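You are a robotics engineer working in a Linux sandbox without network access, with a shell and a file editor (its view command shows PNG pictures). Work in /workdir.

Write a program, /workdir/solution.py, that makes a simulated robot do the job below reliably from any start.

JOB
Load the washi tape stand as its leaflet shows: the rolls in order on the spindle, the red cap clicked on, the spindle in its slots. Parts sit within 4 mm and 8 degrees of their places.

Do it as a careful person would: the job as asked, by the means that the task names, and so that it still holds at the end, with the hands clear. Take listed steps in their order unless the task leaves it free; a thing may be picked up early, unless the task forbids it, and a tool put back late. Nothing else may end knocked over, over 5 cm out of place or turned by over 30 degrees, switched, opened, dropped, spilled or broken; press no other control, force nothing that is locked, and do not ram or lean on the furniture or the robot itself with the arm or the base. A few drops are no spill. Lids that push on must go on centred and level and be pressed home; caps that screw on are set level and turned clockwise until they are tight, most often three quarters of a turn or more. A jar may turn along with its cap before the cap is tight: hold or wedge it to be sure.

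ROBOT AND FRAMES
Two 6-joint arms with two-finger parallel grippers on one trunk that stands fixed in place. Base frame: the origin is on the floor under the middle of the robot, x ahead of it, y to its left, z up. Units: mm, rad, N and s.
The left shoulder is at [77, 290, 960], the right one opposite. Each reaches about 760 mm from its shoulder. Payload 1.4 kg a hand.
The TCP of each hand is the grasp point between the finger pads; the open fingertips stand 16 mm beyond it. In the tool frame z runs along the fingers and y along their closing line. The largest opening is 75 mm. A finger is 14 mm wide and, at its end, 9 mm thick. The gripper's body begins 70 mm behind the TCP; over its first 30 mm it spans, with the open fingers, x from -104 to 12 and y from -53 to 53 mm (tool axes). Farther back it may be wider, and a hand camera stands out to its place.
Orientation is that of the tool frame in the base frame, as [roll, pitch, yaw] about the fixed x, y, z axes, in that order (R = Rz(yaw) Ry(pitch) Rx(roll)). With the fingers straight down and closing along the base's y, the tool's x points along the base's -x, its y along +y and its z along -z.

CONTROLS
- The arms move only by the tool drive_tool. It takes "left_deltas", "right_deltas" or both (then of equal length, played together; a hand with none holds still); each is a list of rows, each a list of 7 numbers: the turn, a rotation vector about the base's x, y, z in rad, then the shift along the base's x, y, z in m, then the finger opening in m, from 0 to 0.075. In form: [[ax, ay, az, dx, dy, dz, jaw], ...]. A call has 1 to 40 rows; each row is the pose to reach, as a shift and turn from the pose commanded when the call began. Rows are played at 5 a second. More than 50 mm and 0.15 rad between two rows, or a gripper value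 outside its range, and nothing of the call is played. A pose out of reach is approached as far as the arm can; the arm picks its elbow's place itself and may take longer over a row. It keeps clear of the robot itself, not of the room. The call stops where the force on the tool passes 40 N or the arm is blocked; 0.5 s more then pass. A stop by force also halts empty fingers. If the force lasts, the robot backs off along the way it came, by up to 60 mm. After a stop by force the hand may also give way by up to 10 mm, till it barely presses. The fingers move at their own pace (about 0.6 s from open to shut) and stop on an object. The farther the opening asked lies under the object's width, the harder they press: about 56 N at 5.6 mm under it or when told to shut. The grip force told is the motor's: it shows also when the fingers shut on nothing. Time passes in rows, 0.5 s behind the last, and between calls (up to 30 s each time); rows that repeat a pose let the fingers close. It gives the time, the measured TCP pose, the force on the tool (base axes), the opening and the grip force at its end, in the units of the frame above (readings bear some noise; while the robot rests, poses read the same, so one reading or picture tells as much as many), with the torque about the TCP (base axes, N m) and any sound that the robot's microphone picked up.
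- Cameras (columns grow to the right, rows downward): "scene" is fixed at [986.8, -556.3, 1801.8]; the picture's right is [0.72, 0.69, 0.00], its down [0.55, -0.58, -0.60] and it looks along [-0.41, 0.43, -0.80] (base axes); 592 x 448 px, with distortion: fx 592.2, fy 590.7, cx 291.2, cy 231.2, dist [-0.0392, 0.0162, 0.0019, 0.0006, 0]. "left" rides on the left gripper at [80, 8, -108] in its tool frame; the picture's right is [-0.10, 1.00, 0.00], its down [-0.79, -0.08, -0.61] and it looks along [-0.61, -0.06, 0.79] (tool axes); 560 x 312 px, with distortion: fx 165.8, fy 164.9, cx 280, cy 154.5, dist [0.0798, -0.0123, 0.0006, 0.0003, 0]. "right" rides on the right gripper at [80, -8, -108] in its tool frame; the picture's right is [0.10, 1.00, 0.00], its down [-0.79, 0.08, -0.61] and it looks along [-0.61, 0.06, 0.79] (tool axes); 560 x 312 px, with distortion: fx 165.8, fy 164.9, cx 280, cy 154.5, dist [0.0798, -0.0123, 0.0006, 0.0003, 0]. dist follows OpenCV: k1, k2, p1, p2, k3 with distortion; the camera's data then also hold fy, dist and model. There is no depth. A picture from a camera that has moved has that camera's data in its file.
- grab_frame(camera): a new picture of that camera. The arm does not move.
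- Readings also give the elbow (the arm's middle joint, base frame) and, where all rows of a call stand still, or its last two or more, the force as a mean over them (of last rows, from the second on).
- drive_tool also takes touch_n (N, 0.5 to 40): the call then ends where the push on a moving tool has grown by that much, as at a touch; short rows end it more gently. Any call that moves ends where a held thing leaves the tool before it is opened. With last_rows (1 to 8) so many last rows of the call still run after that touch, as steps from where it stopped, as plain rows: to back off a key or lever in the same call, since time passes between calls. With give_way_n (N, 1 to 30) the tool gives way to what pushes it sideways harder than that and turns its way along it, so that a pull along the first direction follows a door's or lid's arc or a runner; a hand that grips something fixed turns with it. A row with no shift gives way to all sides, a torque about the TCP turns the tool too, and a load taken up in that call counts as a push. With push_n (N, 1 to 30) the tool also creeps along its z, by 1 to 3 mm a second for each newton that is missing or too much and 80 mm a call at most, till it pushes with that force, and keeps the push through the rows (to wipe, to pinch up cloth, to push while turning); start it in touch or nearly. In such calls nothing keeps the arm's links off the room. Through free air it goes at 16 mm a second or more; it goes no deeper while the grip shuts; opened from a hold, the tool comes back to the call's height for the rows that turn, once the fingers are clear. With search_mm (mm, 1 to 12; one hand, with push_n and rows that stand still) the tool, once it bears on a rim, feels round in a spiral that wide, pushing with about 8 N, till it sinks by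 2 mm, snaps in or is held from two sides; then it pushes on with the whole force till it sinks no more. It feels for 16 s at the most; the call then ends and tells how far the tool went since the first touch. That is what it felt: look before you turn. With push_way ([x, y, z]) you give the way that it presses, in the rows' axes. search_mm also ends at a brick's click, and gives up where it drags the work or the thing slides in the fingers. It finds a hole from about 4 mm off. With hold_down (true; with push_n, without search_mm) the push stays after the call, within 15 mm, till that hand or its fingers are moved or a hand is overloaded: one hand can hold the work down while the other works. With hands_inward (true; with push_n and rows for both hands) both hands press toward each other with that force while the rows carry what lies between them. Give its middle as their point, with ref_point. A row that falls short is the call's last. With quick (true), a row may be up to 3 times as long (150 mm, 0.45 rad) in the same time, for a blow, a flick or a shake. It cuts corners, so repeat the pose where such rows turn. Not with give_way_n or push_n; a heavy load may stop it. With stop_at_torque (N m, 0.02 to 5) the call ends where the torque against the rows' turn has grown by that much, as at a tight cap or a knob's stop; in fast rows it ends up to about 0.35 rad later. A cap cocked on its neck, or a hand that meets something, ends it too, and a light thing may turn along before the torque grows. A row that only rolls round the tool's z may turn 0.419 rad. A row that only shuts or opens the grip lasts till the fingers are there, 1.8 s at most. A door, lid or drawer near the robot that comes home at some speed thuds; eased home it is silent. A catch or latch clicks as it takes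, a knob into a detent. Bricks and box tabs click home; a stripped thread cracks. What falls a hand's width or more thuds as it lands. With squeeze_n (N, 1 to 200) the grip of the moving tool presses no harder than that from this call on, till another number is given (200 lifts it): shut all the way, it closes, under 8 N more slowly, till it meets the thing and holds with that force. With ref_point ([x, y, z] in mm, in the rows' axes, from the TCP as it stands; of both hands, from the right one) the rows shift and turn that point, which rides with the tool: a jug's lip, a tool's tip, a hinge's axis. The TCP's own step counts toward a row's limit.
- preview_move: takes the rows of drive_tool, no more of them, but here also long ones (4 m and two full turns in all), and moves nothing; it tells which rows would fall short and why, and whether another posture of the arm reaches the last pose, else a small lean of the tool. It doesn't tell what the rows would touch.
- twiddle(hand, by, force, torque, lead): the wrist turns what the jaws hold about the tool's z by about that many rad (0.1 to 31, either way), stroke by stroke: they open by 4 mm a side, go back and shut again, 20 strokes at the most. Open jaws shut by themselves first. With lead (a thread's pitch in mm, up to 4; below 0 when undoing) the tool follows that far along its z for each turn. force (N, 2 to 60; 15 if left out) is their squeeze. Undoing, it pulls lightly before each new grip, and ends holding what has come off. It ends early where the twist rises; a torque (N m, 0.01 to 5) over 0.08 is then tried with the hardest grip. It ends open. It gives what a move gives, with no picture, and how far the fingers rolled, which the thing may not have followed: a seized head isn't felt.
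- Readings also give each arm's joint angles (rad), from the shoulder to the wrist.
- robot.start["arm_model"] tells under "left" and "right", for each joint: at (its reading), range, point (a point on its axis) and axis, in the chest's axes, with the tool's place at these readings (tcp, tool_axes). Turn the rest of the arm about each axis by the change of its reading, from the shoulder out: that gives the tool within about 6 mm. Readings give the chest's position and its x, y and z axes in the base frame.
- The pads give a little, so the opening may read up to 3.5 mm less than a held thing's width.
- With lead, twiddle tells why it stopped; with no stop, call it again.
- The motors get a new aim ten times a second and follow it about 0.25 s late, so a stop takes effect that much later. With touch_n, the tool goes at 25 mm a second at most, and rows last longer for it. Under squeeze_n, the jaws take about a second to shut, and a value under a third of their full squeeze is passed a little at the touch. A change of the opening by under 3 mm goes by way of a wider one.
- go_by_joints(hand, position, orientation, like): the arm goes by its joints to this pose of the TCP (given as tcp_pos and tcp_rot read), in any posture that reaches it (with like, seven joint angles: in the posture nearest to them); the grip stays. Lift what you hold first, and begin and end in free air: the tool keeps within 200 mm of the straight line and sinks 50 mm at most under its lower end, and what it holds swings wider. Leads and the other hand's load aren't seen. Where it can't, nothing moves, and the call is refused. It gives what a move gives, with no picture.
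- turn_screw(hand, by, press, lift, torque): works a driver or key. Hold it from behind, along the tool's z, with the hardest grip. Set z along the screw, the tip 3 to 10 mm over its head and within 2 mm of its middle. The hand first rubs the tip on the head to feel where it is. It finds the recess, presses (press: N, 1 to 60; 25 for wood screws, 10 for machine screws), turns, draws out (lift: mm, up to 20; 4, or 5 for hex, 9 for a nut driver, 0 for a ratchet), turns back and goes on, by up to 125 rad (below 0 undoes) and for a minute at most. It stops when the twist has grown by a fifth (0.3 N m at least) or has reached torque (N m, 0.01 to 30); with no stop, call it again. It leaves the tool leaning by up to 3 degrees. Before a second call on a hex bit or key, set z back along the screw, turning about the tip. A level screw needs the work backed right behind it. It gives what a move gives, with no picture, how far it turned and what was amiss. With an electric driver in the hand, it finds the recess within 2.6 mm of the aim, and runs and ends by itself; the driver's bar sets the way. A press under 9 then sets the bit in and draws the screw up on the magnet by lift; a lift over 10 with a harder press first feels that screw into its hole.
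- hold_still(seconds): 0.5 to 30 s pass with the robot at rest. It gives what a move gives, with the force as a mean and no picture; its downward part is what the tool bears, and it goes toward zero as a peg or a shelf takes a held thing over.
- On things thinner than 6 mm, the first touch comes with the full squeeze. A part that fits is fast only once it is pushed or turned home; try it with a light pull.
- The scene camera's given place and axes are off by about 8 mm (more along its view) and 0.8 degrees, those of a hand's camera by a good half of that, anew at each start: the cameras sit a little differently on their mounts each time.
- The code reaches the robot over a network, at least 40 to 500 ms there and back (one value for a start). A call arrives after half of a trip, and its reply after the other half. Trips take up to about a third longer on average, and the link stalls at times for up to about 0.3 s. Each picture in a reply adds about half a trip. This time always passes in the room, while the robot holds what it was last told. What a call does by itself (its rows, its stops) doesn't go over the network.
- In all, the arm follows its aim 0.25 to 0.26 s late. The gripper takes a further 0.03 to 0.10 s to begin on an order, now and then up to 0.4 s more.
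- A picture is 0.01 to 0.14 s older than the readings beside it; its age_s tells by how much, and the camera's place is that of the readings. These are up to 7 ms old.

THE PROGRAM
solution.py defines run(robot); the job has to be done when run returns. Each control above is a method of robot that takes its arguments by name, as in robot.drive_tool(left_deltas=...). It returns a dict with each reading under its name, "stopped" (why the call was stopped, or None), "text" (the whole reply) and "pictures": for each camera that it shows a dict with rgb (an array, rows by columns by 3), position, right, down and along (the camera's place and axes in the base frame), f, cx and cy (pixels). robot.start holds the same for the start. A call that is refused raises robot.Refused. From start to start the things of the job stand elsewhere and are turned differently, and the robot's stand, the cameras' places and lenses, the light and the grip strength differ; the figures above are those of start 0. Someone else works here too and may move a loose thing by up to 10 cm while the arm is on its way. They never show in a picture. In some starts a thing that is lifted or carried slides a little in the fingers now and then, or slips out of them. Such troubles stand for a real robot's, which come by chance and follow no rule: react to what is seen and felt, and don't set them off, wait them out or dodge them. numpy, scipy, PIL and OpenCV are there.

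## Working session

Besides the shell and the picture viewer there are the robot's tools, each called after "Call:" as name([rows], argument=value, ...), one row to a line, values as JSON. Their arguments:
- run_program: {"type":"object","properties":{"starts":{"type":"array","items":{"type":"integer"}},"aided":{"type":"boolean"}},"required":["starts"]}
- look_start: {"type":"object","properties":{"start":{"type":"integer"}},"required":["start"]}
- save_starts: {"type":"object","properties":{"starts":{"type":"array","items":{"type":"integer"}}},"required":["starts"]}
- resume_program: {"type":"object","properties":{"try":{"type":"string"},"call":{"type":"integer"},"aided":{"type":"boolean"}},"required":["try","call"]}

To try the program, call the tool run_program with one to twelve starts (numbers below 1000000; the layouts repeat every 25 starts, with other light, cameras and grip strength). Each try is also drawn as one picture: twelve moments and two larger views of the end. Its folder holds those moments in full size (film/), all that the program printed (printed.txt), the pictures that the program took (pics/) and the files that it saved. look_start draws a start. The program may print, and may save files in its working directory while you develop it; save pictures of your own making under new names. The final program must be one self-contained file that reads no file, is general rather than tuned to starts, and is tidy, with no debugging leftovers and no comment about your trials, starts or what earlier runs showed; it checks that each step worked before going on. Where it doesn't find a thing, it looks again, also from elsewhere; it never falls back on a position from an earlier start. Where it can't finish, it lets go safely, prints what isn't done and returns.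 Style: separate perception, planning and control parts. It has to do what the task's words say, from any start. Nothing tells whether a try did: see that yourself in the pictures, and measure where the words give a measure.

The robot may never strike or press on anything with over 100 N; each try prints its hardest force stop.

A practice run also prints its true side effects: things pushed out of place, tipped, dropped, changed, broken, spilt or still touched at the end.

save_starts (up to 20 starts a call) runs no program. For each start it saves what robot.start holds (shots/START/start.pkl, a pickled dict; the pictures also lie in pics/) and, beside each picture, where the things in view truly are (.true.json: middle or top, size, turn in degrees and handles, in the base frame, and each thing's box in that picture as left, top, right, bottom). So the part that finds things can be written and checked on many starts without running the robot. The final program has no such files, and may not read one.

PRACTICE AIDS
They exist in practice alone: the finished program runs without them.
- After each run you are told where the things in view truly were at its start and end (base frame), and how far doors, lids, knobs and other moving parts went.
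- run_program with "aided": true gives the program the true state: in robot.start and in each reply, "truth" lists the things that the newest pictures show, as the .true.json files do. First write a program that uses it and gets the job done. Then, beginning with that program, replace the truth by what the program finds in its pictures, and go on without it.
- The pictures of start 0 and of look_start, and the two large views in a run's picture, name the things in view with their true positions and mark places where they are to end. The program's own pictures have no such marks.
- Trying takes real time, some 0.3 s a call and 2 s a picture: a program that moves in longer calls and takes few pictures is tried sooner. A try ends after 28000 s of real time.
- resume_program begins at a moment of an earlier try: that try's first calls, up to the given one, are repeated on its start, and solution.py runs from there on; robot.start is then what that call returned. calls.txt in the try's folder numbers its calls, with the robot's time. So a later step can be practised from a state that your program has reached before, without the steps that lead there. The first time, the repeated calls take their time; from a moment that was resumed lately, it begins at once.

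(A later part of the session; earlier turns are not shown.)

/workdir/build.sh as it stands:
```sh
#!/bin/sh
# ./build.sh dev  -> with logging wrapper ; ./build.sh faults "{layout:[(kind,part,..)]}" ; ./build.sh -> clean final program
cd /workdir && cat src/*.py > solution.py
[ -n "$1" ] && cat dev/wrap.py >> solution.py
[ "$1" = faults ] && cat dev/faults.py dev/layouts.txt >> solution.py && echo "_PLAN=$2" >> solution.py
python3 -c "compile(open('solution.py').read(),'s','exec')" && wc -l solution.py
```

```bash
cd /workdir && cat src/40_planning.py
```

```text
# ======================================================================================
# Planning
# ======================================================================================

DOWN = np.diag([-1.0, 1.0, -1.0])
LET_GO = 13.0
STEEPEST_FALL = 55.0
BULKS = {**SHAPES, "stand": solid_shape(SHAPES["stand"].corners)}
SPINS = rigid(rotation=turns(UP, np.arange(0, 360, 10) * DEG))


class Grip:
    """A way to hold a round part: the tool's pose on it, and how wide it is between the pads."""

    def __init__(self, tool, width, cost=0.0, opening=None):
        self.tool, self.width, self.cost = tool, width, cost
        self.opening = min(FULL_OPENING, width + 24) if opening is None else opening
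        self.tilt = np.arctan2(-tool[2, 0], -tool[2, 2]) / DEG
        self.spin_costs = np.zeros(len(SPINS))


def grip_at(tilt, height, width, cost=0.0):
    """The pads at this height; the fingers lean off the axis with the camera toward the foot."""
    rotation = turn(-tilt * DEG * Y) @ DOWN
    return Grip(rigid(height * UP - rotation @ PAD, rotation), width, cost)


def low_grip(tilt, floor, width):
    """The grip whose fingertips end at this height on the part."""
    sine, cosine = np.sin(tilt * DEG), np.cos(tilt * DEG)
    height = floor + (FINGERTIP[2] - PAD[2]) * cosine + 7 * abs(sine) - PAD[0] * sine
    return grip_at(tilt, height, width, ((tilt - 15) / 30) ** 2)


def hook(tilt, roll, height):
    """Shut fingertips that dip this far into a roll's core and bear on its near rim."""
    rotation = turn(-tilt * DEG * Y) @ DOWN @ turn(roll * DEG * UP)
    tip = (-CORE_RADIUS / 4, 0, height)
    return Grip(rigid(tip - rotation @ FINGERTIP, rotation), 0, (roll / 90) ** 2 / 2, opening=0)


def grips_for(members, upright=True):
    """The grips worth trying on a part; members are the part and those that ride on it."""
    name, barrel = members[0], 2 * JOURNAL_RADIUS
    if "cap" in members[1:]:
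        bands = [("teal", 0.5, 0.3), ("teal", 0.72, 0.0), ("blue", 0.45, 1.0)]
        return [grip_at(tilt, seat_height(roll) + share * ROLL_HEIGHT[roll], 2 * ROLL_RADIUS[roll], cost)
                for roll, share, cost in bands
                for tilt in (-90, -60, -52, -46, -40, -35, 20, 35, 50, 56, 62, 90)]
    if name == "spindle":
        bands = [(BARREL_TOP + 8, 2 * PEG_RADIUS, 2.0), (84, barrel, 0.0), (66, barrel, 0.5)]
        return [grip_at(tilt, height, width, cost) for height, width, cost in bands
                for tilt in ((-40, 10, 30, 50) if upright else (-60, -45, 60, 70, 78))]
    if name == "cap":
        floor, width = CAP_FLANGE + 4, barrel
        across = [grip_at(tilt, CAP_FLANGE + 9, barrel) for tilt in (72, 80, 90, 100, 115, 140)]
        across += [grip_at(tilt, CAP_FLANGE / 2, 2 * FLANGE_RADIUS, 0.5)
                   for tilt in (-165, -140, -125, -100, -70, -60, 80, 92, 115, 140, 150, 165)]
    else:
        floor, width = max(3.0, ROLL_HEIGHT[name] - 17), 2 * ROLL_RADIUS[name]
        across = [grip_at(tilt, ROLL_HEIGHT[name] / 2, width) for tilt in (-55, 62, 75, 90, 102)]
    grips = [low_grip(tilt, floor, width) for tilt in (5, 12, 20, 28, 35, 41, 46, 50, 53)]
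    return grips if upright else grips[::2] + across


def slants_for(name, tilt):
    """The slants at which a part that is gripped with this tilt can be set down, with their costs.
    From a slight slant it falls upright when let go. Failing that, it is laid down."""
    slants = {0.0: 0.0}
    if name != "spindle" and not -15 < tilt < 55:
        slants.update({tilt - lean: abs(tilt - lean) / 25 for lean in ((50, 42) if tilt > 0 else (-12, -24))
                       if abs(tilt - lean) < STEEPEST_FALL})
    if name == "spindle" or abs(tilt) > 55:
        for rest, _ in RESTS[name][1:]:
            slant = angle_between(rest[:3, 2], UP) / DEG
            slants[np.copysign(slant, tilt)] = slant / 12 + 20 * (name == "spindle")
    return slants


def slanted(name, grip):
    """A grip as the table sees it, for each slant at which the part can be set down. A part that
    is laid down should point its top at the robot, from where it can be stood up."""
    shape, grips = SHAPES[name], []
    corners = np.vstack([shape.corners, carry(grip.tool, finger_sections(1, 0)[0])])
    for slant, cost in slants_for(name, grip.tilt).items():
        rotation = turn(slant * DEG * grip.tool[:3, 1])
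        middle, lowest = rotation @ shape.middle, (corners @ rotation[2]).min()
        grips.append(Grip(rigid((*-middle[:2], -lowest), rotation) @ grip.tool, grip.width, cost))
        if abs(slant) > STEEPEST_FALL:
            grips[-1].spin_costs = 5 * np.maximum(0, 0.4 + SPINS[:, 0, :3] @ rotation[:, 2])
    return grips


def landings(name):
    """The poses on the spindle where a part may be let go. The first roll may slide the last bit."""
    drops = {"cap": [0], LEAFLET_ORDER[0]: [2, 10, 18]}.get(name, [2])
    return rigid((seat_height(name) + np.array(drops))[:, None] * UP)


def lead_in(name):
    """How far a part is lowered onto its seat."""
    return PEG_TOP + 15 - seat_height(name)


def unwieldiness(name, grip):
    """What it costs to fit a part with this grip: a slanted hand gives way as it presses."""
    if name != "cap":
        return 0.0
    return np.inf if abs(grip.tilt) > 44 else (max(0.0, grip.tilt - 20) / 10) ** 2


def shortfall(gap, least, ample):
    """A cost that is zero for an ample gap, grows as it narrows, and is infinite below the least."""
    return np.where(gap < least, np.inf, 3 * np.clip((ample - gap) / (ample - least), 0, 1) ** 2)


def least(costs):
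    """The index of the smallest cost."""
    return np.unravel_index(costs.argmin(), costs.shape)


class Move:
    """What a hand is to do next with a part: "pick" it, "drag" it, "set down" or "deliver" it.

    tool is where the hand goes for that, part is the part's pose there, and pull is how far it
    is dragged. cost covers all the moves up to the delivery."""

    def __init__(self, action=None, cost=np.inf, hand=None, grip=None, tool=None, part=None, pull=None):
        self.action, self.cost, self.hand = action, cost, hand
        self.grip, self.tool, self.part, self.pull = grip, tool, part, pull

    def __lt__(self, other):
        return self.cost < other.cost


class Planner:
    """Chooses postures and ways that the arms can reach without touching what they shouldn't."""

    GOOD_ENOUGH, DETOUR, LAST_RESORT = 4.0, 2.0, 6.0
    DRAGS = np.arange(9.0, 55, 9)

    def __init__(self, tracker, ground):
        self.tracker, self.ground, self.chains = tracker, ground, tracker.chains
        self.failures = {hand: [] for hand in HANDS}
        self.first_places = [tracker.pose(name)[:3, 3] for name in tracker.parts()]
        self.finger_skins = {side: np.vstack([Convex(c).skin(8) for c in finger_bulk(side, 0)[:2]])
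                             for side in (-1, 1)}
        self.carriage_skins = {side: Convex(finger_bulk(side, 0)[2]).skin(11) for side in (-1, 1)}
        self.body_skins = {}
        for hand in HANDS:
            housing = carry(tracker.given_mounts[hand], CAMERA_HOUSING)
            self.body_skins[hand] = np.vstack([Convex(PALM).skin(10), Convex(WRIST).skin(20),
                                               Convex(CAMERA_ROD).skin(14), Convex(housing).skin(12)])
        self.part_skins = {name: np.vstack([solid.skin(10) for solid, _ in shape.pieces])
                           for name, shape in SHAPES.items()}

    # ---- clearances

    def obstacles(self, leave_out=(), shapes=SHAPES):
        """The parts that no hand holds, as (shape, pose) pairs."""
        return [(shapes[name], self.tracker.pose(name)) for name in self.tracker.parts()
                if name not in leave_out and self.tracker.holder(name) is None]

    @staticmethod
    def gaps(points, obstacles):
        """For each set of points in a stack, its least distance from the obstacles, up to 60."""
        gaps = np.full(points.shape[:-1], 60.0)
        for shape, pose in obstacles:
            near = np.sum((points - carry(pose, shape.middle)) ** 2, axis=-1) < (shape.radius + 30) ** 2
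            if near.any():
                gaps[near] = np.minimum(gaps[near], shape.distance(carry(inverse(pose), points[near])))
        return gaps.min(axis=-1)

    def skeleton(self, hand, joints):
        """Points along the middle of the arm, from the elbow to the fingertips and the camera."""
        tool, points, _ = self.chains[hand].layout(joints)
        ends = carry(tool, [(-44, 0, -167), (-44, 0, -70), (0, 0, 0), (80, 0, -108)])
        links = [points[..., i, :] * share + points[..., i + 1, :] * (1 - share)
                 for i in (1, 2) for share in (0, 0.25, 0.5, 0.75)]
        return np.concatenate([np.stack(links, axis=-2), ends], axis=-2)

    def clearances(self, hand, joints, openings, finger_obstacles, body_obstacles):
        """For a stack of postures: the gap round the fingers at all these openings, that round
        the rest of the hand, and how deep the arm may be in foreign things."""
        tools = self.chains[hand].tool(joints)
        fingers, carriages = (np.vstack([skins[side] + side * opening / 2 * Y
                                         for side in (-1, 1) for opening in set(openings)])
                              for skins in (self.finger_skins, self.carriage_skins))
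        fingers = carry(tools, fingers)
        body = carry(tools, np.vstack([self.body_skins[hand], carriages]))
        finger_gap = np.minimum(self.gaps(fingers, finger_obstacles),
                                fingers[..., 2].min(axis=-1) - TABLE_Z + 4)
        body_gap = np.minimum(self.gaps(body, body_obstacles), body[..., 2].min(axis=-1) - TABLE_Z)
        skeleton = self.skeleton(hand, joints)
        hull = np.concatenate([fingers[:, ::5], body[:, ::3], skeleton[:, :9] - LINK_RADIUS * UP], axis=1)
        return finger_gap, body_gap, self.ground.intrusion(hull).max(axis=-1)

    def room_from_robot(self, hand, joints):
        """How far the hand stays outside the zones that the robot guards round its trunk, its
        own shoulder and the other arm when that is parked."""
        skeleton = self.skeleton(hand, joints - self.tracker.errors[hand])
        camera, shoulder = skeleton[:, -1], self.chains[hand].points[1]
        trunk = np.maximum(skeleton[:, 8:, 0] - 195, skeleton[:, 8:, 2] - shoulder[2] + 40).min(axis=1)
        own = np.maximum(np.linalg.norm((camera - self.chains[hand].base)[:, :2], axis=1) - 115,
                         camera[:, 2] - shoulder[2] - 70)
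        other = other_hand(hand)
        parked = self.skeleton(other, self.chains[other].solve(self.parking(other))[0])
        apart = np.linalg.norm(skeleton[:, :, None] - parked, axis=-1).min(axis=(1, 2)) - 150
        return np.minimum.reduce([trunk, own, apart / 3])

    # ---- postures

    def reach(self, hand, tools, seed=None):
        """The postures for a stack of tool poses, and a cost for how awkward they are."""
        chain = self.chains[hand]
        joints, reached = chain.solve(tools, seed, margin=0.02)
        read = joints - self.tracker.errors[hand]
        room = np.minimum(read - chain.low, chain.high - read)
        cost = (shortfall(room, 0.06, np.array([0.3, 0.3, 0.45, 0.25, 0.3, 0.25])).sum(axis=-1) / 2
                + 0.25 * ((joints[..., 4] - np.pi / 2) ** 2 + joints[..., 5] ** 2))
        return joints, np.where(reached, cost, np.inf)

    def rate(self, hand, tools, rises, openings, finger_obstacles, body_obstacles):
        """What it costs to bring the tool down onto each of these poses from so far above."""
        costs, stand = np.full(len(tools), np.inf), self.obstacles(("spindle", *STACK), BULKS)
        lowest = carry(tools, np.vstack([PALM, [(80, 0, -108)]]))[..., 2].min(axis=-1)
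        wrists = carry(tools, (-44, 0, -167)) - self.chains[hand].points[1]
        index = np.flatnonzero((lowest > TABLE_Z) & (np.linalg.norm(wrists, axis=-1) < 640))
        if len(index):
            joints, cost = self.reach(hand, tools[index])
            above = shifted(tools[index], rises[index, None] * UP)
            cost = (cost + self.reach(hand, above, joints)[1]) / 2
            index, joints, cost = (a[np.isfinite(cost)] for a in (index, joints, cost))
        if len(index):
            fingers, body, intrusion = self.clearances(hand, joints, openings,
                                                       finger_obstacles, body_obstacles)
            hemmed_in = self.gaps(carry(tools[index], self.body_skins[hand][::3]), stand) < 4
            costs[index] = (cost + shortfall(fingers, 0.5, 8) + shortfall(body, 4, 18) + 2 * hemmed_in
                            + shortfall(self.room_from_robot(hand, joints), 0, 25)
                            + 1.5 * (intrusion > 0) + intrusion / 8)
        for failed in self.failures[hand]:
            near = np.linalg.norm(carry(tools, PALM[[0, -1]]) - carry(failed, PALM[[0, -1]]), axis=-1)
            costs += 2.5 * np.clip(1.5 - near.max(axis=-1) / 50, 0, 1)
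        return costs

    def members_at(self, name, pose):
        """A part and its riders as (shape, pose) pairs, with the part at this pose."""
        return [(SHAPES[member], pose @ self.tracker.pose(member, name))
                for member in self.tracker.group(name)]

    def gone_before(self, name):
        """The loose parts that will have left the table when it is this part's turn."""
        earlier = STACK[:STACK.index(name)] if name in STACK else ()
        return [part for part in earlier if self.tracker.parent[part] is None]

    def headroom(self, name, pose, tools):
        """How far the tool must rise from these poses for its fingertips to clear a part."""
        top = max(carry(at, shape.corners)[:, 2].max() for shape, at in self.members_at(name, pose))
        return np.maximum(25, top + 28 - tools[..., 2, 3])

    def holds(self, name, poses, grips, wanted=True, rise=0.0, openings=None):
        """By hand, grip and pose of a part: the least cost of holding it so, and the tool's pose.
        wanted tells by hand and grip which ones to work out."""
        costs = np.full((len(HANDS), len(grips), len(poses)), np.inf)
        tools = np.zeros(costs.shape + (4, 4))
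        members = self.tracker.group(name)
        others = self.obstacles(members + self.gone_before(name))
        openings = openings or [max(grip.opening for grip in grips)]
        between_rolls = len(members) > 1 and "cap" not in members
        if between_rolls:
            openings = [2 * JOURNAL_RADIUS, max(openings)]
        for h, row in enumerate(np.broadcast_to(wanted, costs.shape[:2])):
            chosen = np.flatnonzero(row)
            for p, pose in enumerate(poses if len(chosen) else ()):
                options = np.concatenate([pose @ SPINS @ grips[g].tool for g in chosen])
                rises = np.maximum(rise, self.headroom(name, pose, options))
                own = self.members_at(name, pose)
                rated = self.rate(HANDS[h], options, rises, openings, others + own[1:] * between_rolls,
                                  others + own).reshape(len(chosen), -1)
                rated += [grips[g].spin_costs for g in chosen]
                costs[h, chosen, p] = rated.min(axis=1)
                tools[h, chosen, p] = options[rated.argmin(axis=1) + len(SPINS) * np.arange(len(chosen))]
        return costs, tools

    # ---- moves

    def releases(self, name, goals, grips, wanted, rise=0.0):
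        """Like holds, for poses where the part is let go."""
        widths = [grip.width for grip in grips]
        return self.holds(name, goals, grips, wanted, rise, [min(widths), max(widths) + LET_GO])

    def set_downs(self, name, spots, grips, wanted):
        """Like releases, for the best slant of the part with each grip."""
        options = [(g, option) for g, grip in enumerate(grips) for option in slanted(name, grip)]
        owners, options = np.array([g for g, _ in options]), [option for _, option in options]
        costs, tools = self.releases(name, spots, options, np.array(wanted)[:, owners])
        costs += np.array([[option.cost] for option in options])
        best = np.stack([np.where(owners[:, None] == g, costs, np.inf).argmin(axis=1)
                         for g in range(len(grips))], axis=1)
        return (np.where(owners[best] == np.arange(len(grips))[:, None],
                         np.take_along_axis(costs, best, axis=1), np.inf),
                np.take_along_axis(tools, best[..., None, None], axis=1))

    def deliveries(self, name, goals, grips, wanted, rise):
        costs, tools = self.releases(name, goals, grips, wanted, rise)
        return costs + np.array([[unwieldiness(name, grip)] for grip in grips]), tools

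    def room_at(self, name, places):
        """The gap that a part would have round it at these places on the table."""
        rim = ring(SHAPES[name].corners[:, 0].max(), 8, 12)
        points = np.asarray(places)[..., None, :] + rim
        gaps = self.gaps(points, self.obstacles(self.tracker.group(name)))
        return np.where(self.ground.intrusion(points).max(axis=-1) > 0, 0, gaps)

    def spots(self, name):
        """Roomy places among those where the kit stood, where a part can be set down."""
        pairs = itertools.combinations_with_replacement(self.first_places, 2)
        places = np.array([(*(a + b)[:2] / 2, TABLE_Z) for a, b in pairs])
        merit = np.minimum(self.room_at(name, places), 45) - np.abs(places[:, 0] - 430) / 10
        spots = []
        for place in places[np.argsort(-merit)]:
            if self.room_at(name, place) > 15 and all(np.linalg.norm(place - s) > 50 for s in spots):
                spots.append(place)
        return [rigid(place) for place in spots[:6]]

    def loading_cost(self, name, pose):
        """What it would cost to fit this part, and at last the cap, on a spindle at this pose."""
        return max(self.deliveries(part, pose @ landings(part), grips_for([part]), True,
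                                   lead_in(part))[0].min() for part in {name, "cap"})

    def stopovers(self, name, goals, rise):
        """Places where a part can change hands or grips, and the cost of going on from each."""
        spots, grips = self.spots(name), grips_for(self.tracker.group(name))
        onward = self.deliveries(name, goals, grips, True, rise)[0].min(axis=2, keepdims=True)
        picks = self.holds(name, spots, grips, np.isfinite(onward[..., 0]))[0]
        costs = picks + onward + np.array([[grip.cost] for grip in grips])
        return spots, costs.min(axis=(0, 1)) + self.DETOUR

    def next_move(self, name, goals, rise=0.0):
        """The next move toward one of a part's goal poses, which it is lowered onto by rise."""
        if self.tracker.holder(name):
            return self._carry_on(name, goals, rise)
        move = self._pick(name, goals, rise)
        if move.cost > self.LAST_RESORT and name in LEAFLET_ORDER and self.tracker.is_upright(name):
            move = min(move, self._drag(name))
        return move

    def _pick(self, name, goals, rise):
        upright, poses = self.tracker.is_upright(name), [self.tracker.pose(name)]
        if name in LEAFLET_ORDER and not upright:
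            poses.append(poses[0] @ upside_down(name))
        grips = grips_for(self.tracker.group(name), upright)
        costs, tools = self.holds(name, poses, grips)
        picks, ways_up = costs.min(axis=2) + [grip.cost for grip in grips], costs.argmin(axis=2)
        usable = np.isfinite(picks)
        onward = self.deliveries(name, goals, grips, usable, rise)[0].min(axis=2)
        if usable.any() and (picks + onward).min() > picks.min() + self.GOOD_ENOUGH:
            spots, later = self.stopovers(name, goals, rise)
            costs = self.set_downs(name, spots, grips, usable)[0] + later
            onward = np.minimum(onward, costs.min(axis=2, initial=np.inf))
        h, g = least(picks + onward)
        return Move("pick", picks[h, g] + onward[h, g], HANDS[h], grips[g], tools[h, g, ways_up[h, g]],
                    poses[0])

    def _drag(self, name):
        """Hook a roll that lies too far off and pull it toward an arm."""
        pose, best = self.tracker.pose(name), Move()
        hooks = [hook(tilt, roll, ROLL_HEIGHT[name] - 4)
                 for tilt in (36, 44, 50, 56, 60) for roll in (-90, -68, -45, 0, 45, 68, 90)]
        costs, tools = self.holds(name, [pose], hooks)
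        others = self.obstacles([name])
        for h, g in np.argwhere(np.isfinite(costs[..., 0])):
            tool, hand = tools[h, g, 0], HANDS[h]
            inward = unit((self.chains[hand].base - pose[:3, 3]) * (1, 1, 0))
            for angle in (0, -20, 20, -40, 40):
                way = turn(angle * DEG * UP) @ inward
                pulls = self.DRAGS[:, None] * way
                along = (self.rate(hand, shifted(tool, pulls), np.full(len(pulls), 25), [0], others, others) / 4
                         + shortfall(self.room_at(name, pose[:3, 3] + pulls), 2, 20))
                along = np.maximum.accumulate(along) + shortfall(self.DRAGS, 25, 70)
                cost = (self.LAST_RESORT + costs[h, g, 0] / 4 + along.min() + hooks[g].cost
                        + 2 * angle_between(-way, tool[:3, 2] * (1, 1, 0)))
                best = min(best, Move("drag", cost, hand, hooks[g], tool, pose, pulls[along.argmin()]))
        return best

    def _carry_on(self, name, goals, rise):
        hand = self.tracker.holder(name)
        grip = Grip(self.tracker.pose(hand, name), self.tracker.openings[hand])
        costs, tools = self.deliveries(name, goals, [grip], [[h == hand] for h in HANDS], rise)
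        index = least(costs)
        move = Move("deliver", costs[index], hand, grip, tools[index], goals[index[2]])
        if move.cost > self.GOOD_ENOUGH:
            move = min(move, self.set_down(name, *self.stopovers(name, goals, rise)))
        return move

    def set_down(self, name, spots, later=0.0):
        """The best of these spots for a held part, given what it costs to go on from each."""
        hand = self.tracker.holder(name)
        grip = Grip(self.tracker.pose(hand, name), self.tracker.openings[hand])
        if not spots:
            return Move()
        costs, tools = self.set_downs(name, spots, [grip], [[h == hand] for h in HANDS])
        index = least(costs + later)
        return Move("set down", (costs + later)[index], hand, grip, tools[index],
                    tools[index] @ inverse(grip.tool))

    def parking(self, hand):
        """A tool pose high up near the arm's shoulder, with the camera toward the work."""
        base = self.chains[hand].base
        inward = -np.sign(base[1]) * 35 * DEG
        return rigid((base[0] + 180, 1.05 * base[1], TABLE_Z + 285),
                     turn(inward * UP) @ turn(-8 * DEG * Y) @ DOWN)

    def clear_height(self, hand):
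        """The height at which the tool, with its load, is above the parts round it."""
        tracker, tool = self.tracker, self.tracker.pose(hand)
        hanging = [tool[2, 3] - carry(tracker.pose(name), SHAPES[name].corners)[:, 2].min()
                   for name in tracker.parts() if tracker.holder(name) == hand]
        tops = [carry(pose, shape.corners)[:, 2].max() for shape, pose in self.obstacles()
                if np.linalg.norm((pose - tool)[:2, 3]) < shape.radius + 45]
        return max(tops + [TABLE_Z + 40]) + max(hanging + [FINGERTIP[2]]) + 20

    def lookouts(self):
        """Hands and tool poses from which their cameras see the table from several sides."""
        for hand in HANDS:
            yield hand, self.parking(hand)
        for (ahead, aside), hand in itertools.product(((400, 0), (430, 300), (490, 130)), HANDS):
            base = self.chains[hand].base
            place = np.array([ahead, np.sign(base[1]) * aside, TABLE_Z + 200])
            tool = rigid(place, turn(np.arctan2(*(place - base)[1::-1]) * UP) @ turn(-20 * DEG * Y) @ DOWN)
            if self.rate(hand, tool[None], np.zeros(1), [FULL_OPENING], [], [])[0] < 1.5:
                yield hand, tool

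    # ---- ways

    def way(self, hand, goal, opening):
        """Postures that lead from where the arm is to a tool pose, over what stands between."""
        chain, start = self.chains[hand], self.tracker.true_joints(hand)
        end = chain.solve(goal, margin=0.02)[0]
        if np.linalg.norm(carry(chain.tool(end), PALM) - carry(goal, PALM), axis=1).max() > 20:
            return None
        obstacles, options = self.obstacles(shapes=BULKS), []
        load = [carry(self.tracker.pose(name, hand), self.part_skins[name])
                for name in self.tracker.parts() if self.tracker.holder(name) == hand]
        ends = chain.tool(np.array([start, end]))
        for height in (0, 70, 110, 150, 190, 240, 300):
            rises = np.maximum(0, TABLE_Z + height - ends[:, 2, 3])
            over = chain.solve(shifted(ends, rises[:, None] * UP), np.array([start, end]), 0.08)[0]
            corners = [start] + [q for q, rise in zip(over, rises) if rise > 0] + [end]
            path = np.vstack([np.linspace(a, b, 2 + int(np.abs(a - b).max() / 0.04))
                              for a, b in zip(corners, corners[1:])])
            fingers, body, intrusion = self.clearances(hand, path, [opening], obstacles, obstacles)
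            gaps = np.minimum(fingers, body)
            if load:
                points = carry(chain.tool(path), np.vstack(load))
                gaps = np.minimum.reduce([gaps, self.gaps(points, obstacles),
                                          points[..., 2].min(axis=-1) - TABLE_Z])
                intrusion = np.maximum(intrusion, self.ground.intrusion(points - 15 * UP).max(axis=-1))
            tools = chain.tool(path)[:, :3, 3]
            wanted = np.minimum.reduce([np.full(len(path), 22.0)] + [
                gaps[i] + 0.4 * np.linalg.norm(tools - tools[i], axis=1) - 2 for i in (0, -1)])
            room = self.room_from_robot(hand, path)
            fault = (np.maximum(0, wanted - gaps).max()
                     + np.maximum(0, min(10, room[0], room[-1]) - room).max() / 2
                     + np.maximum(0, intrusion - max(intrusion[0], intrusion[-1])).max() / 5)
            options.append((fault + height / 200, np.array(corners)))
            if fault == 0:
                break
        return min(options, key=lambda option: option[0])[1]


def aligned(tool, part, goal):
    """The tool's pose after the least move that lays a held part's axis onto the goal's."""
    rotation = swing(part[:3, 2], goal[:3, 2])
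    return rigid(goal[:3, 3] + rotation @ (tool[:3, 3] - part[:3, 3]), rotation @ tool[:3, :3])
```

```bash
cd /workdir && cat src/50_control.py; cat src/20_vision.py
```

```text
# ======================================================================================
# Control
# ======================================================================================

class Setback(Exception):
    """A step did not go as planned."""

    gravity = 1


class Impasse(Setback):
    """No way was found to go on."""

    gravity = 8


class Stuck(Setback):
    """An arm did not get to a tool pose."""

    def __init__(self, hand, why):
        super().__init__(f"the {hand} arm did not get there: {why}")


class Arm:
    """Moves one arm. Its joints are soft and stick, so each aim leads its goal by the lag
    that friction and load cause, and that lag is learnt as the arm moves."""

    STIFFNESS = np.array([80, 80, 80, 10, 10, 10]) * 1000.0
    FRICTION = np.array([0.007, 0.022, 0.019, 0.019, 0.013, 0.012])
    RUN_UP = np.array([0.016, 0.025, 0.025, 0.025, 0.025, 0.025])

    def __init__(self, robot, hand, tracker):
        self.robot, self.hand, self.tracker, self.chain = robot, hand, tracker, tracker.chains[hand]
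        self.command, self.command_known = pose_from_reading(robot.start, hand), True
        self.jaw = FULL_OPENING
        self.friction, self.sag = self.FRICTION.copy(), np.zeros(6)
        self.weight = 0.0
        self.sounds = ""

    @property
    def joints(self):
        return self.tracker.joints[self.hand]

    @property
    def opening(self):
        return self.tracker.openings[self.hand]

    def tool(self):
        return self.tracker.pose(self.hand)

    def _note(self, reply):
        self.sounds += str(reply.get("heard", ""))
        self.tracker.take_readings(reply)

    def _send(self, poses):
        """Play tool poses as rows."""
        for first in range(0, len(poses), 40):
            part = poses[first:first + 40]
            rows = np.column_stack([rotvec_of(part[:, :3, :3] @ self.command[:3, :3].T),
                                    (part[:, :3, 3] - self.command[:3, 3]) / 1000,
                                    np.full(len(part), self.jaw / 1000)])
            try:
                reply = self.robot.drive_tool(**{self.hand + "_deltas": rows.tolist()})
            except self.robot.Refused as refusal:
                raise Stuck(self.hand, refusal) from refusal
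            self._note(reply)
            self.command = part[-1]
            trouble = reply["stopped"] or next((key for key in reply if "out of reach" in key), None)
            if trouble:
                self.command, self.command_known = pose_from_reading(reply, self.hand), False
                raise Stuck(self.hand, trouble)

    def _play(self, aims):
        """Play joint aims, split where they lie too far apart for one row."""
        aims = np.clip(aims, self.chain.low + 0.005, self.chain.high - 0.005)
        poses, last = [], self.command
        for pose in self.chain.tool(aims):
            twist = twist_between(last, pose)
            count = int(max(np.linalg.norm(twist[:3]) / 48, np.linalg.norm(twist[3:]) / 0.145)) + 1
            poses += [nudge(last, twist * (i + 1) / count) for i in range(count)]
            last = pose
        self._send(np.array(poses))

    def _bearing(self, path, push=0.0):
        """The aims that hold these postures against the load's weight and push down so hard."""
        lever = self.chain.tool_and_jacobian(path)[1][..., 2, :]
        return path + self.sag + lever * (self.weight - push) / self.STIFFNESS

    def _follow(self, path, push=0.0):
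        """Run through postures (as read) and come to rest on the last."""
        steps = np.diff(np.vstack([self.joints, path]), axis=0)
        moving = np.abs(steps).sum(axis=0) > 0.003
        aims = self._bearing(path, push)
        led = aims + np.sign(steps) * moving * self.friction
        self._play(np.vstack([led, led[-1], aims[-1]]))

    def _learn(self, goal, directions):
        miss = np.clip(goal - self.joints, -0.02, 0.02)
        self.sag = np.clip(self.sag + 0.35 * miss * np.abs(directions), -0.04, 0.04)
        self.friction = np.clip(self.friction + 0.3 * miss * directions,
                                0.3 * self.FRICTION, 2.5 * self.FRICTION)

    def _posture_for(self, tool, exact=True):
        joints, reached = self.chain.solve(tool, self.tracker.true_joints(self.hand))
        if exact and not np.all(reached):
            raise Stuck(self.hand, "it is out of reach")
        return joints - self.tracker.errors[self.hand]

    def travel(self, corners):
        """Go through free air by way of these true postures, easing in and out of each leg.
        The heavier the load, the slower."""
        path = []
        corners = corners - self.tracker.errors[self.hand]
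        for a, b in zip(corners, corners[1:]):
            twist = twist_between(*self.chain.tool(np.array([a, b])))
            rows = max(np.linalg.norm(twist[:3]) / 26, np.abs(b - a).max() / 0.09)
            count = 2 + int(rows * (1 + self.weight))
            shares = np.arange(1, count + 1) / count
            path.append(a + np.outer((shares + (1 - np.cos(np.pi * shares)) / 2) / 2, b - a))
        self._follow(np.vstack(path))

    def glide(self, tool, step=6.0, exact=True, push=0.0):
        """Take the tool straight to a pose, so many mm a row, bearing down with this force."""
        start = self.tool()
        twist = twist_between(start, tool)
        count = 1 + int(max(np.linalg.norm(twist[:3]), 150 * np.linalg.norm(twist[3:])) / step)
        poses = np.array([nudge(start, twist * (i + 1) / count) for i in range(count)])
        self._follow(self._posture_for(poses, exact), push)

    def descend(self, tool):
        """Glide down through free air, and learn from how that ends."""
        goal = self._posture_for(tool)
        way = goal - self.joints
        self.glide(tool)
        self._learn(goal, np.sign(way) * (np.abs(way) > 0.01))

    def rise(self, height, step=12.0):
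        """Go straight up, or as nearly so as the arm can."""
        self.glide(shifted(self.tool(), height * UP), step, exact=False)

    def settle(self, tool, tolerance=0.8):
        """Come to rest on a pose exactly, with a run-up in the way that the joints will go on down."""
        goal = self._posture_for(tool)
        onward = np.linalg.solve(self.chain.tool_and_jacobian(goal)[1], np.r_[-UP, 0, 0, 0])
        directions = np.where(onward < -1e-4, -1, 1)
        for _ in range(3):
            leads = [-self.friction - self.RUN_UP] * 2 + [
                self.friction - share * self.RUN_UP for share in (1, 0.5, 0, 0)] + [0]
            self._play(np.array([self._bearing(goal) + directions * lead for lead in leads]))
            self._learn(goal, directions)
            if np.linalg.norm(self.tool()[:3, 3] - tool[:3, 3]) < tolerance:
                break

    def press(self, tool, force):
        """Push straight down with this force where the tool is to be at this pose."""
        goal = self._posture_for(tool)
        self._play(np.array([self._bearing(goal, share * force) for share in (0.7, 0.8, 0.9, 1, 1)]))

    def set_jaw(self, opening):
        self.jaw = float(np.clip(opening, 0, FULL_OPENING))
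        self._send(np.array([self.command] * 2))

    def pause(self, seconds):
        self._note(self.robot.hold_still(seconds=seconds))

    def anchor(self):
        """After a stop the commanded pose is uncertain: give it anew, in free air."""
        if not self.command_known:
            pose = self.chain.tool(self.joints)
            try:
                self._note(self.robot.go_by_joints(
                    hand=self.hand, position=pose[:3, 3].tolist(),
                    orientation=Rotation.from_matrix(pose[:3, :3]).as_euler("xyz").tolist()))
            except self.robot.Refused:
                return
            self.command, self.command_known = pose, True


# ======================================================================================
# Perception: what one picture tells about one thing
# ======================================================================================

class Colour:
    """A colour as hue and saturation in the plane of (log R/G, log G/B), grey at its origin.
    A dark one stands out by its shade too. Blur makes its edges show so many pixels inset."""

    def __init__(self, hue, saturation, spread, shade=0.0, inset=0.0):
        self.hue, self.saturation, self.spread = hue * DEG, saturation, spread * DEG
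        self.inset = inset
        red, blue = saturation * np.cos(self.hue), -saturation * np.sin(self.hue)
        rgb = np.exp([red, 0.0, blue])
        self.weights = (unit(rgb - rgb.mean()) + shade / np.sqrt(3)).astype(np.float32)

    def likeness(self, picture, window):
        """For each pixel, from 0 to 1, how well it fits the colour."""
        off = (picture.hue[window] - self.hue + np.pi) % (2 * np.pi) - np.pi
        strength = np.clip((picture.saturation[window] / self.saturation - 0.25) / 0.35, 0, 1)
        return (strength / (1 + (off / self.spread) ** 4)).astype(np.float32)

    def contrast(self, picture):
        """A one-channel picture in which a thing of this colour is brighter than its ground."""
        return picture.rgb @ self.weights


class Varnished(Colour):
    """A dark brown that pales to a reddish grey where it mirrors the light."""

    def likeness(self, picture, window):
        green, saturation = picture.rgb[window][..., 1], picture.saturation[window]
        pale = np.clip(np.minimum.reduce([(green - 35) / 10, (95 - green) / 15, (0.28 - saturation) / 0.06]), 0, 1)
        return np.maximum(super().likeness(picture, window),
                          pale * Colour(12, 0.14, 28).likeness(picture, window))


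class Black:
    """The colour of the fingers."""

    inset = 0.0

    def likeness(self, picture, window):
        return np.clip((85 - picture.rgb[window].max(axis=2)) / 30, 0, 1)

    def contrast(self, picture):
        return -picture.rgb.mean(axis=2)


COLOURS = {
    "stand": Varnished(34, 0.30, 15, shade=-0.3, inset=0.3), "spindle": Colour(58, 0.34, 10),
    "cap": Colour(6, 0.85, 11, inset=0.3), "yellow": Colour(81, 0.68, 10),
    "teal": Colour(178, 0.78, 22), "pink": Colour(-24, 0.35, 16), "blue": Colour(-113, 0.50, 20),
}
CAP_AGAINST_ROLLS = Colour(6, 0.85, 11, inset=-0.5)
WHOLE = (slice(None), slice(None))


class Picture:
    """A white-balanced picture with its lens."""

    _ray_maps = {}

    def __init__(self, data):
        rgb = np.asarray(data["rgb"], np.float32)
        self.height, self.width = rgb.shape[:2]
        self.focal = np.array([data["f"], data.get("fy", data["f"])])
        self.centre = np.array([data["cx"], data["cy"]])
        self.dist = np.array(data.get("dist", np.zeros(5)), float)
        axes = np.column_stack([data["right"], data["down"], data["along"]])
        self.given_pose = rigid(data["position"], Rotation.from_matrix(axes).as_matrix())

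        lit = rgb[rgb.max(axis=2) >= np.percentile(rgb.max(axis=2), 40)] + 4
        self.rgb = rgb / np.median(lit / lit[:, 1:2], axis=0) * (120 / np.median(lit[:, 1]))
        self.rgb = self.rgb.astype(np.float32)
        logs = np.log(cv2.GaussianBlur(self.rgb, (0, 0), 0.6) + 5)
        red, yellow = logs[..., 0] - logs[..., 1], logs[..., 1] - logs[..., 2]
        self.hue, self.saturation = np.arctan2(yellow, red), np.hypot(red, yellow)
        self.rays = self._ray_map()

    def _ray_map(self):
        key = (self.width, self.height, *self.focal, *self.centre, *self.dist)
        if key not in self._ray_maps:
            pixels = np.dstack(np.meshgrid(np.arange(self.width), np.arange(self.height)))
            flat = (pixels - self.centre) / self.focal
            goal = flat.copy()
            for _ in range(20):
                flat += 0.8 * (goal - self._distort(flat))
            self._ray_maps[key] = unit(np.dstack([flat, np.ones(flat.shape[:2])]))
        return self._ray_maps[key]

    def _distort(self, flat):
        k1, k2, p1, p2, k3 = self.dist
        x, y = flat[..., 0], flat[..., 1]
        r = np.minimum(x * x + y * y, 4.0)
        gain = 1 + r * (k1 + r * (k2 + r * k3))
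        return np.stack([x * gain + 2 * p1 * x * y + p2 * (r + 2 * x * x),
                         y * gain + 2 * p2 * x * y + p1 * (r + 2 * y * y)], axis=-1)

    def project(self, points):
        """Pixels of points in the camera's axes; those behind it land far outside."""
        flat = points[..., :2] / np.maximum(points[..., 2:], 1e-3)
        return self._distort(np.clip(flat, -5, 5)) * self.focal + self.centre

    def project_slope(self, points):
        """How the pixels move with the points: n x 2 x 3."""
        pixels = self.project(points)
        return np.stack([(self.project(points + 0.01 * axis) - pixels) / 0.01
                         for axis in np.eye(3)], axis=-1)

    def contains(self, pixels, border=0):
        size = np.array([self.width, self.height])
        return np.all((pixels >= border) & (pixels <= size - 1 - border), axis=-1)

    def window(self, shape, pose, border=0):
        """The part of the picture that a shape at this pose can cover, as two slices."""
        corners = carry(pose, shape.corners)
        size = np.array([self.width, self.height])
        if corners[:, 2].max() < 5:
            return slice(0, 0), slice(0, 0)
        pixels = self.project(corners)
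        low = np.clip(np.floor(pixels.min(axis=0)) - border - 2, 0, size).astype(int)
        high = np.clip(np.ceil(pixels.max(axis=0)) + border + 3, 0, size).astype(int)
        return slice(low[1], high[1]), slice(low[0], high[0])

    def render(self, shape, pose, window):
        """The depth and the coloured pixels of a shape within a window."""
        rays = self.rays[window]
        depth, coloured = shape.trace(inverse(pose)[:3, 3], rays.reshape(-1, 3) @ pose[:3, :3])
        return depth.reshape(rays.shape[:2]), coloured.reshape(rays.shape[:2])

    def cover(self, solids, window):
        """A depth picture of some (shape, pose) pairs, filled in within a window."""
        depth = np.full((self.height, self.width), np.inf)
        for shape, pose in solids:
            part = tuple(slice(max(a.start, b.start), min(a.stop, b.stop))
                         for a, b in zip(window, self.window(shape, pose)))
            if depth[part].size:
                depth[part] = np.minimum(depth[part], self.render(shape, pose, part)[0])
        return depth


def sample(image, pixels):
    pixels = np.atleast_2d(pixels).astype(np.float32)
    if pixels.ndim == 2:
        return sample(image, pixels[:, None])[:, 0]
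    return cv2.remap(image, pixels[..., 0], pixels[..., 1], cv2.INTER_CUBIC,
                     borderMode=cv2.BORDER_REPLICATE)


def outline(picture, shape, pose, cover):
    """The visible border of a shape's colour: points in the shape's axes, their pixels,
    outward normals in the picture, lengths in pixels, and slopes of pixel by point.
    cover is the depth picture of everything else."""
    eye = inverse(pose)[:3, 3]
    points, steps = shape.edges(eye)
    seen = carry(pose, points)
    pixels = picture.project(seen)
    keep = picture.contains(pixels, 3) & (seen[:, 2] > 10)
    points, steps, seen, pixels = points[keep], steps[keep], seen[keep], pixels[keep]
    slopes = picture.project_slope(seen) @ pose[:3, :3]
    along = np.einsum("nij,nj->ni", slopes, steps)
    normals = unit(np.column_stack([along[:, 1], -along[:, 0]]))

    sight = points - eye
    distance = np.linalg.norm(sight, axis=1)
    across = unit(np.cross(sight, steps))
    across *= np.sign(np.einsum("ni,nij,nj->n", normals, slopes, across))[:, None]
    depth_a, colour_a = shape.trace(eye, unit(sight + 0.15 * across))
    depth_b, colour_b = shape.trace(eye, unit(sight - 0.45 * across))
    depth_c, colour_c = shape.trace(eye, unit(sight - 0.15 * across))
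    depth_d, colour_d = shape.trace(eye, unit(sight + 0.45 * across))
    forward = colour_b & ~colour_a & (np.minimum(depth_a, depth_b) > distance - 6)
    backward = colour_d & ~colour_c & (np.minimum(depth_c, depth_d) > distance - 6)
    normals[backward] *= -1
    keep = forward ^ backward
    for offset in (-2, 0, 2):
        column, row = (pixels + offset * normals).round().astype(int).T
        keep &= cover[row, column] > distance - 3
    lengths = np.linalg.norm(along, axis=1)
    return points[keep], pixels[keep], normals[keep], lengths[keep], slopes[keep]


def find_edges(contrast, pixels, normals, reach):
    """How far along each normal the contrast falls off, and how steeply."""
    offsets = np.arange(-reach - 1, reach + 1.01, 0.25)
    probes = pixels[:, None] + offsets[None, :, None] * normals[:, None]
    beside = normals[:, None, ::-1] * (0.8, -0.8)
    profile = sum(sample(contrast, probes + side * beside) for side in (-1, 0, 1)) / 3
    fall, offsets = (profile[:, :-6] - profile[:, 6:]) / 1.5, offsets[3:-3]
    peaks = (fall[:, 1:-1] >= fall[:, :-2]) & (fall[:, 1:-1] > fall[:, 2:])
    merit = peaks * fall[:, 1:-1] * np.exp(-(offsets[1:-1] / reach) ** 2)
    rows, best = np.arange(len(pixels)), merit.argmax(axis=1) + 1
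    before, peak, after = (fall[rows, best + i] for i in (-1, 0, 1))
    between = 0.5 * (before - after) / np.minimum(before - 2 * peak + after, -1e-6)
    found = merit.max(axis=1) > 0
    return np.where(found, offsets[best] + 0.25 * between, 0), np.where(found, peak, 0)


class Match:
    """A shape fitted to a picture, starting from a pose in the camera's axes and its covariance.

    pose is the result. information and gradient tell what the edges say about a twist from it.
    in_view is the share of the shape that nothing known hides; quality runs from 0 to 1."""

    def __init__(self, picture, shape, colour, pose, covariance, solids):
        self.picture, self.shape, self.colour = picture, shape, colour
        self.expected, self.covariance, self.pose = pose, covariance, pose
        self.in_view = self.quality = self.pixels = 0.0
        self.information, self.gradient = np.zeros((6, 6)), np.zeros(6)
        middle = carry(pose, shape.middle)
        self.distance = np.linalg.norm(middle)
        if middle[2] < 0.3 * self.distance:
            return
        self.gate = int(min(60, 3 + 3.5 * np.sqrt(np.linalg.eigvalsh(self._pixel_spread()[1])[-1])))
        self.cover = picture.cover(solids, picture.window(shape, pose, self.gate + 8))
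        self._judge_colour()

    def _pixel_spread(self):
        """How the shape's middle moves in the picture with a twist, and its covariance there."""
        middle = carry(self.pose, self.shape.middle)
        slope = self.picture.project_slope(middle[None])[0] @ self.pose[:3, :3]
        slope = np.hstack([slope, -slope @ skew(self.shape.middle)])
        return slope, slope @ self.covariance @ slope.T + np.eye(2)

    def _judge_colour(self):
        """How much more of the colour there is inside the outline than round it."""
        window = self.picture.window(self.shape, self.pose, 6)
        if not self.cover[window].size:
            self.in_view = self.pixels = 0.0
            return 0.0
        depth, coloured = self.picture.render(self.shape, self.pose, window)
        inside = coloured & (self.cover[window] > depth - 2)
        self.pixels = inside.sum()
        framed = self.picture.contains(self.picture.project(carry(self.pose, self.shape.corners)))
        self.in_view = framed.mean() * self.pixels / max(1, coloured.sum())
        if self.pixels < 12:
            return 0.0
        away = cv2.distanceTransform((~coloured).astype(np.uint8), cv2.DIST_L2, 3)
        around = (away > 1.5) & (away < 6) & np.isinf(self.cover[window])
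        likeness = self.colour.likeness(self.picture, window)
        return likeness[inside].mean() - likeness[around].sum() / (around.sum() + 10)

    def slide(self):
        """Move the shape onto the patch of its colour that fits best within the gate."""
        window = self.picture.window(self.shape, self.pose, self.gate)
        if not self.cover[window].size:
            return 0.0
        depth, coloured = self.picture.render(self.shape, self.pose, window)
        if coloured.sum() < 12:
            return 0.0
        rows, columns = np.nonzero(coloured)
        box = slice(rows.min(), rows.max() + 1), slice(columns.min(), columns.max() + 1)
        front = np.where(coloured, depth, np.median(depth[coloured])) - 2
        evidence = (self.colour.likeness(self.picture, window) - 0.35) * (self.cover[window] > front)
        evidence = np.pad(evidence.astype(np.float32), self.gate)
        evidence = evidence[box[0].start:box[0].stop + 2 * self.gate,
                            box[1].start:box[1].stop + 2 * self.gate]
        scores = cv2.matchTemplate(evidence, coloured[box].astype(np.float32), cv2.TM_CCORR)
        scores /= max(self.pixels, 0.3 * coloured.sum())
        steps = np.arange(-self.gate, self.gate + 1)
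        shifts = np.dstack(np.meshgrid(steps, steps))
        tightness = np.linalg.inv(self._pixel_spread()[1])
        scores -= 0.006 * np.einsum("rci,ij,rcj->rc", shifts, tightness, shifts)
        self._shift(shifts.reshape(-1, 2)[scores.argmax()])
        return scores.max()

    def slide_by_edges(self):
        """Move the shape to where the contrast across its outline is greatest within the gate."""
        _, pixels, normals, _, _ = outline(self.picture, self.shape, self.pose, self.cover)
        contrast = self.colour.contrast(self.picture)
        steps = np.arange(-self.gate, self.gate + 1)
        shifts = np.dstack(np.meshgrid(steps, steps)).reshape(-1, 1, 2)
        fall = (sample(contrast, shifts + pixels - 1.5 * normals)
                - sample(contrast, shifts + pixels + 1.5 * normals))
        self._shift(shifts[np.clip(fall, -40, 40).sum(axis=1).argmax(), 0])

    def _shift(self, shift):
        slope, spread = self._pixel_spread()
        self.pose = nudge(self.pose, self.covariance @ slope.T @ np.linalg.solve(spread, shift))

    def refine(self, reaches=(5, 4, 3, 2, 2)):
        """Fit the outline to the picture's edges."""
        contrast, support = self.colour.contrast(self.picture), 0.0
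        for reach in reaches:
            points, pixels, normals, lengths, slopes = outline(
                self.picture, self.shape, self.pose, self.cover)
            if len(points) < 8:
                return self
            offsets, strengths = find_edges(contrast, pixels - self.colour.inset * normals,
                                            normals, reach)
            sharp = np.clip(strengths / max(np.percentile(strengths, 75), 1e-3), 0, 1) ** 2
            weights = (np.minimum(lengths, 2.5) / 2 * sharp * (strengths > 1.5)
                       / (1 + (4 * offsets / reach) ** 2) ** 2 / 0.4 ** 2)
            support = np.average((strengths > 1.5) & (np.abs(offsets) < 1.0), weights=lengths)
            self._weigh(points, normals, slopes, offsets, weights)
            known = twist_between(self.expected, self.pose)
            gain = self.covariance @ np.linalg.inv(np.eye(6) + self.information @ self.covariance)
            step = gain @ (self.gradient + self.information @ known) - known
            self.pose = nudge(self.pose, step)
            self.gradient = self.gradient - self.information @ step
        self.quality = max(0.0, self._judge_colour()) * support
        return self

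    def _weigh(self, points, normals, slopes, offsets, weights):
        """The normal equations, less what a swollen or shifted outline could explain as well."""
        pull = np.einsum("ni,nij->nj", normals, slopes)
        rows = np.column_stack([pull, np.cross(points, pull), np.ones(len(points)), normals])
        swell = np.hypot(0.15, 0.15 * self.picture.focal[0] / self.distance)
        normal = rows.T @ (rows * weights[:, None])
        normal[6:, 6:] += np.diag(1 / np.array([swell, 0.2, 0.2]) ** 2)
        gradient = rows.T @ (weights * offsets)
        share = normal[:6, 6:] @ np.linalg.inv(normal[6:, 6:])
        self.information = normal[:6, :6] - share @ normal[6:, :6]
        self.gradient = gradient[:6] - share @ gradient[6:]

    def fit(self):
        if self.pixels >= 12:
            self.slide()
            self.refine()
        return self

    def good(self):
        return self.quality > 0.35 and self.in_view > 0.15

    def conspicuous(self):
        """Whether the shape could hardly be overlooked if it were there."""
        return self.in_view > 0.4 and self.pixels > 60
```

```bash
cd /workdir && ./build.sh faults "{15:[('turn','cap',180,0)],17:[('turn','cap',113,90)],18:[('drop','cap',0.5)],19:[('knock','pink')],21:[('drop','spindle',0.5)],22:[('turn','teal',90,30)],2:[('turn','cap',113,0)],4:[('knock','cap')]}"
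```

```text
2444 solution.py
```

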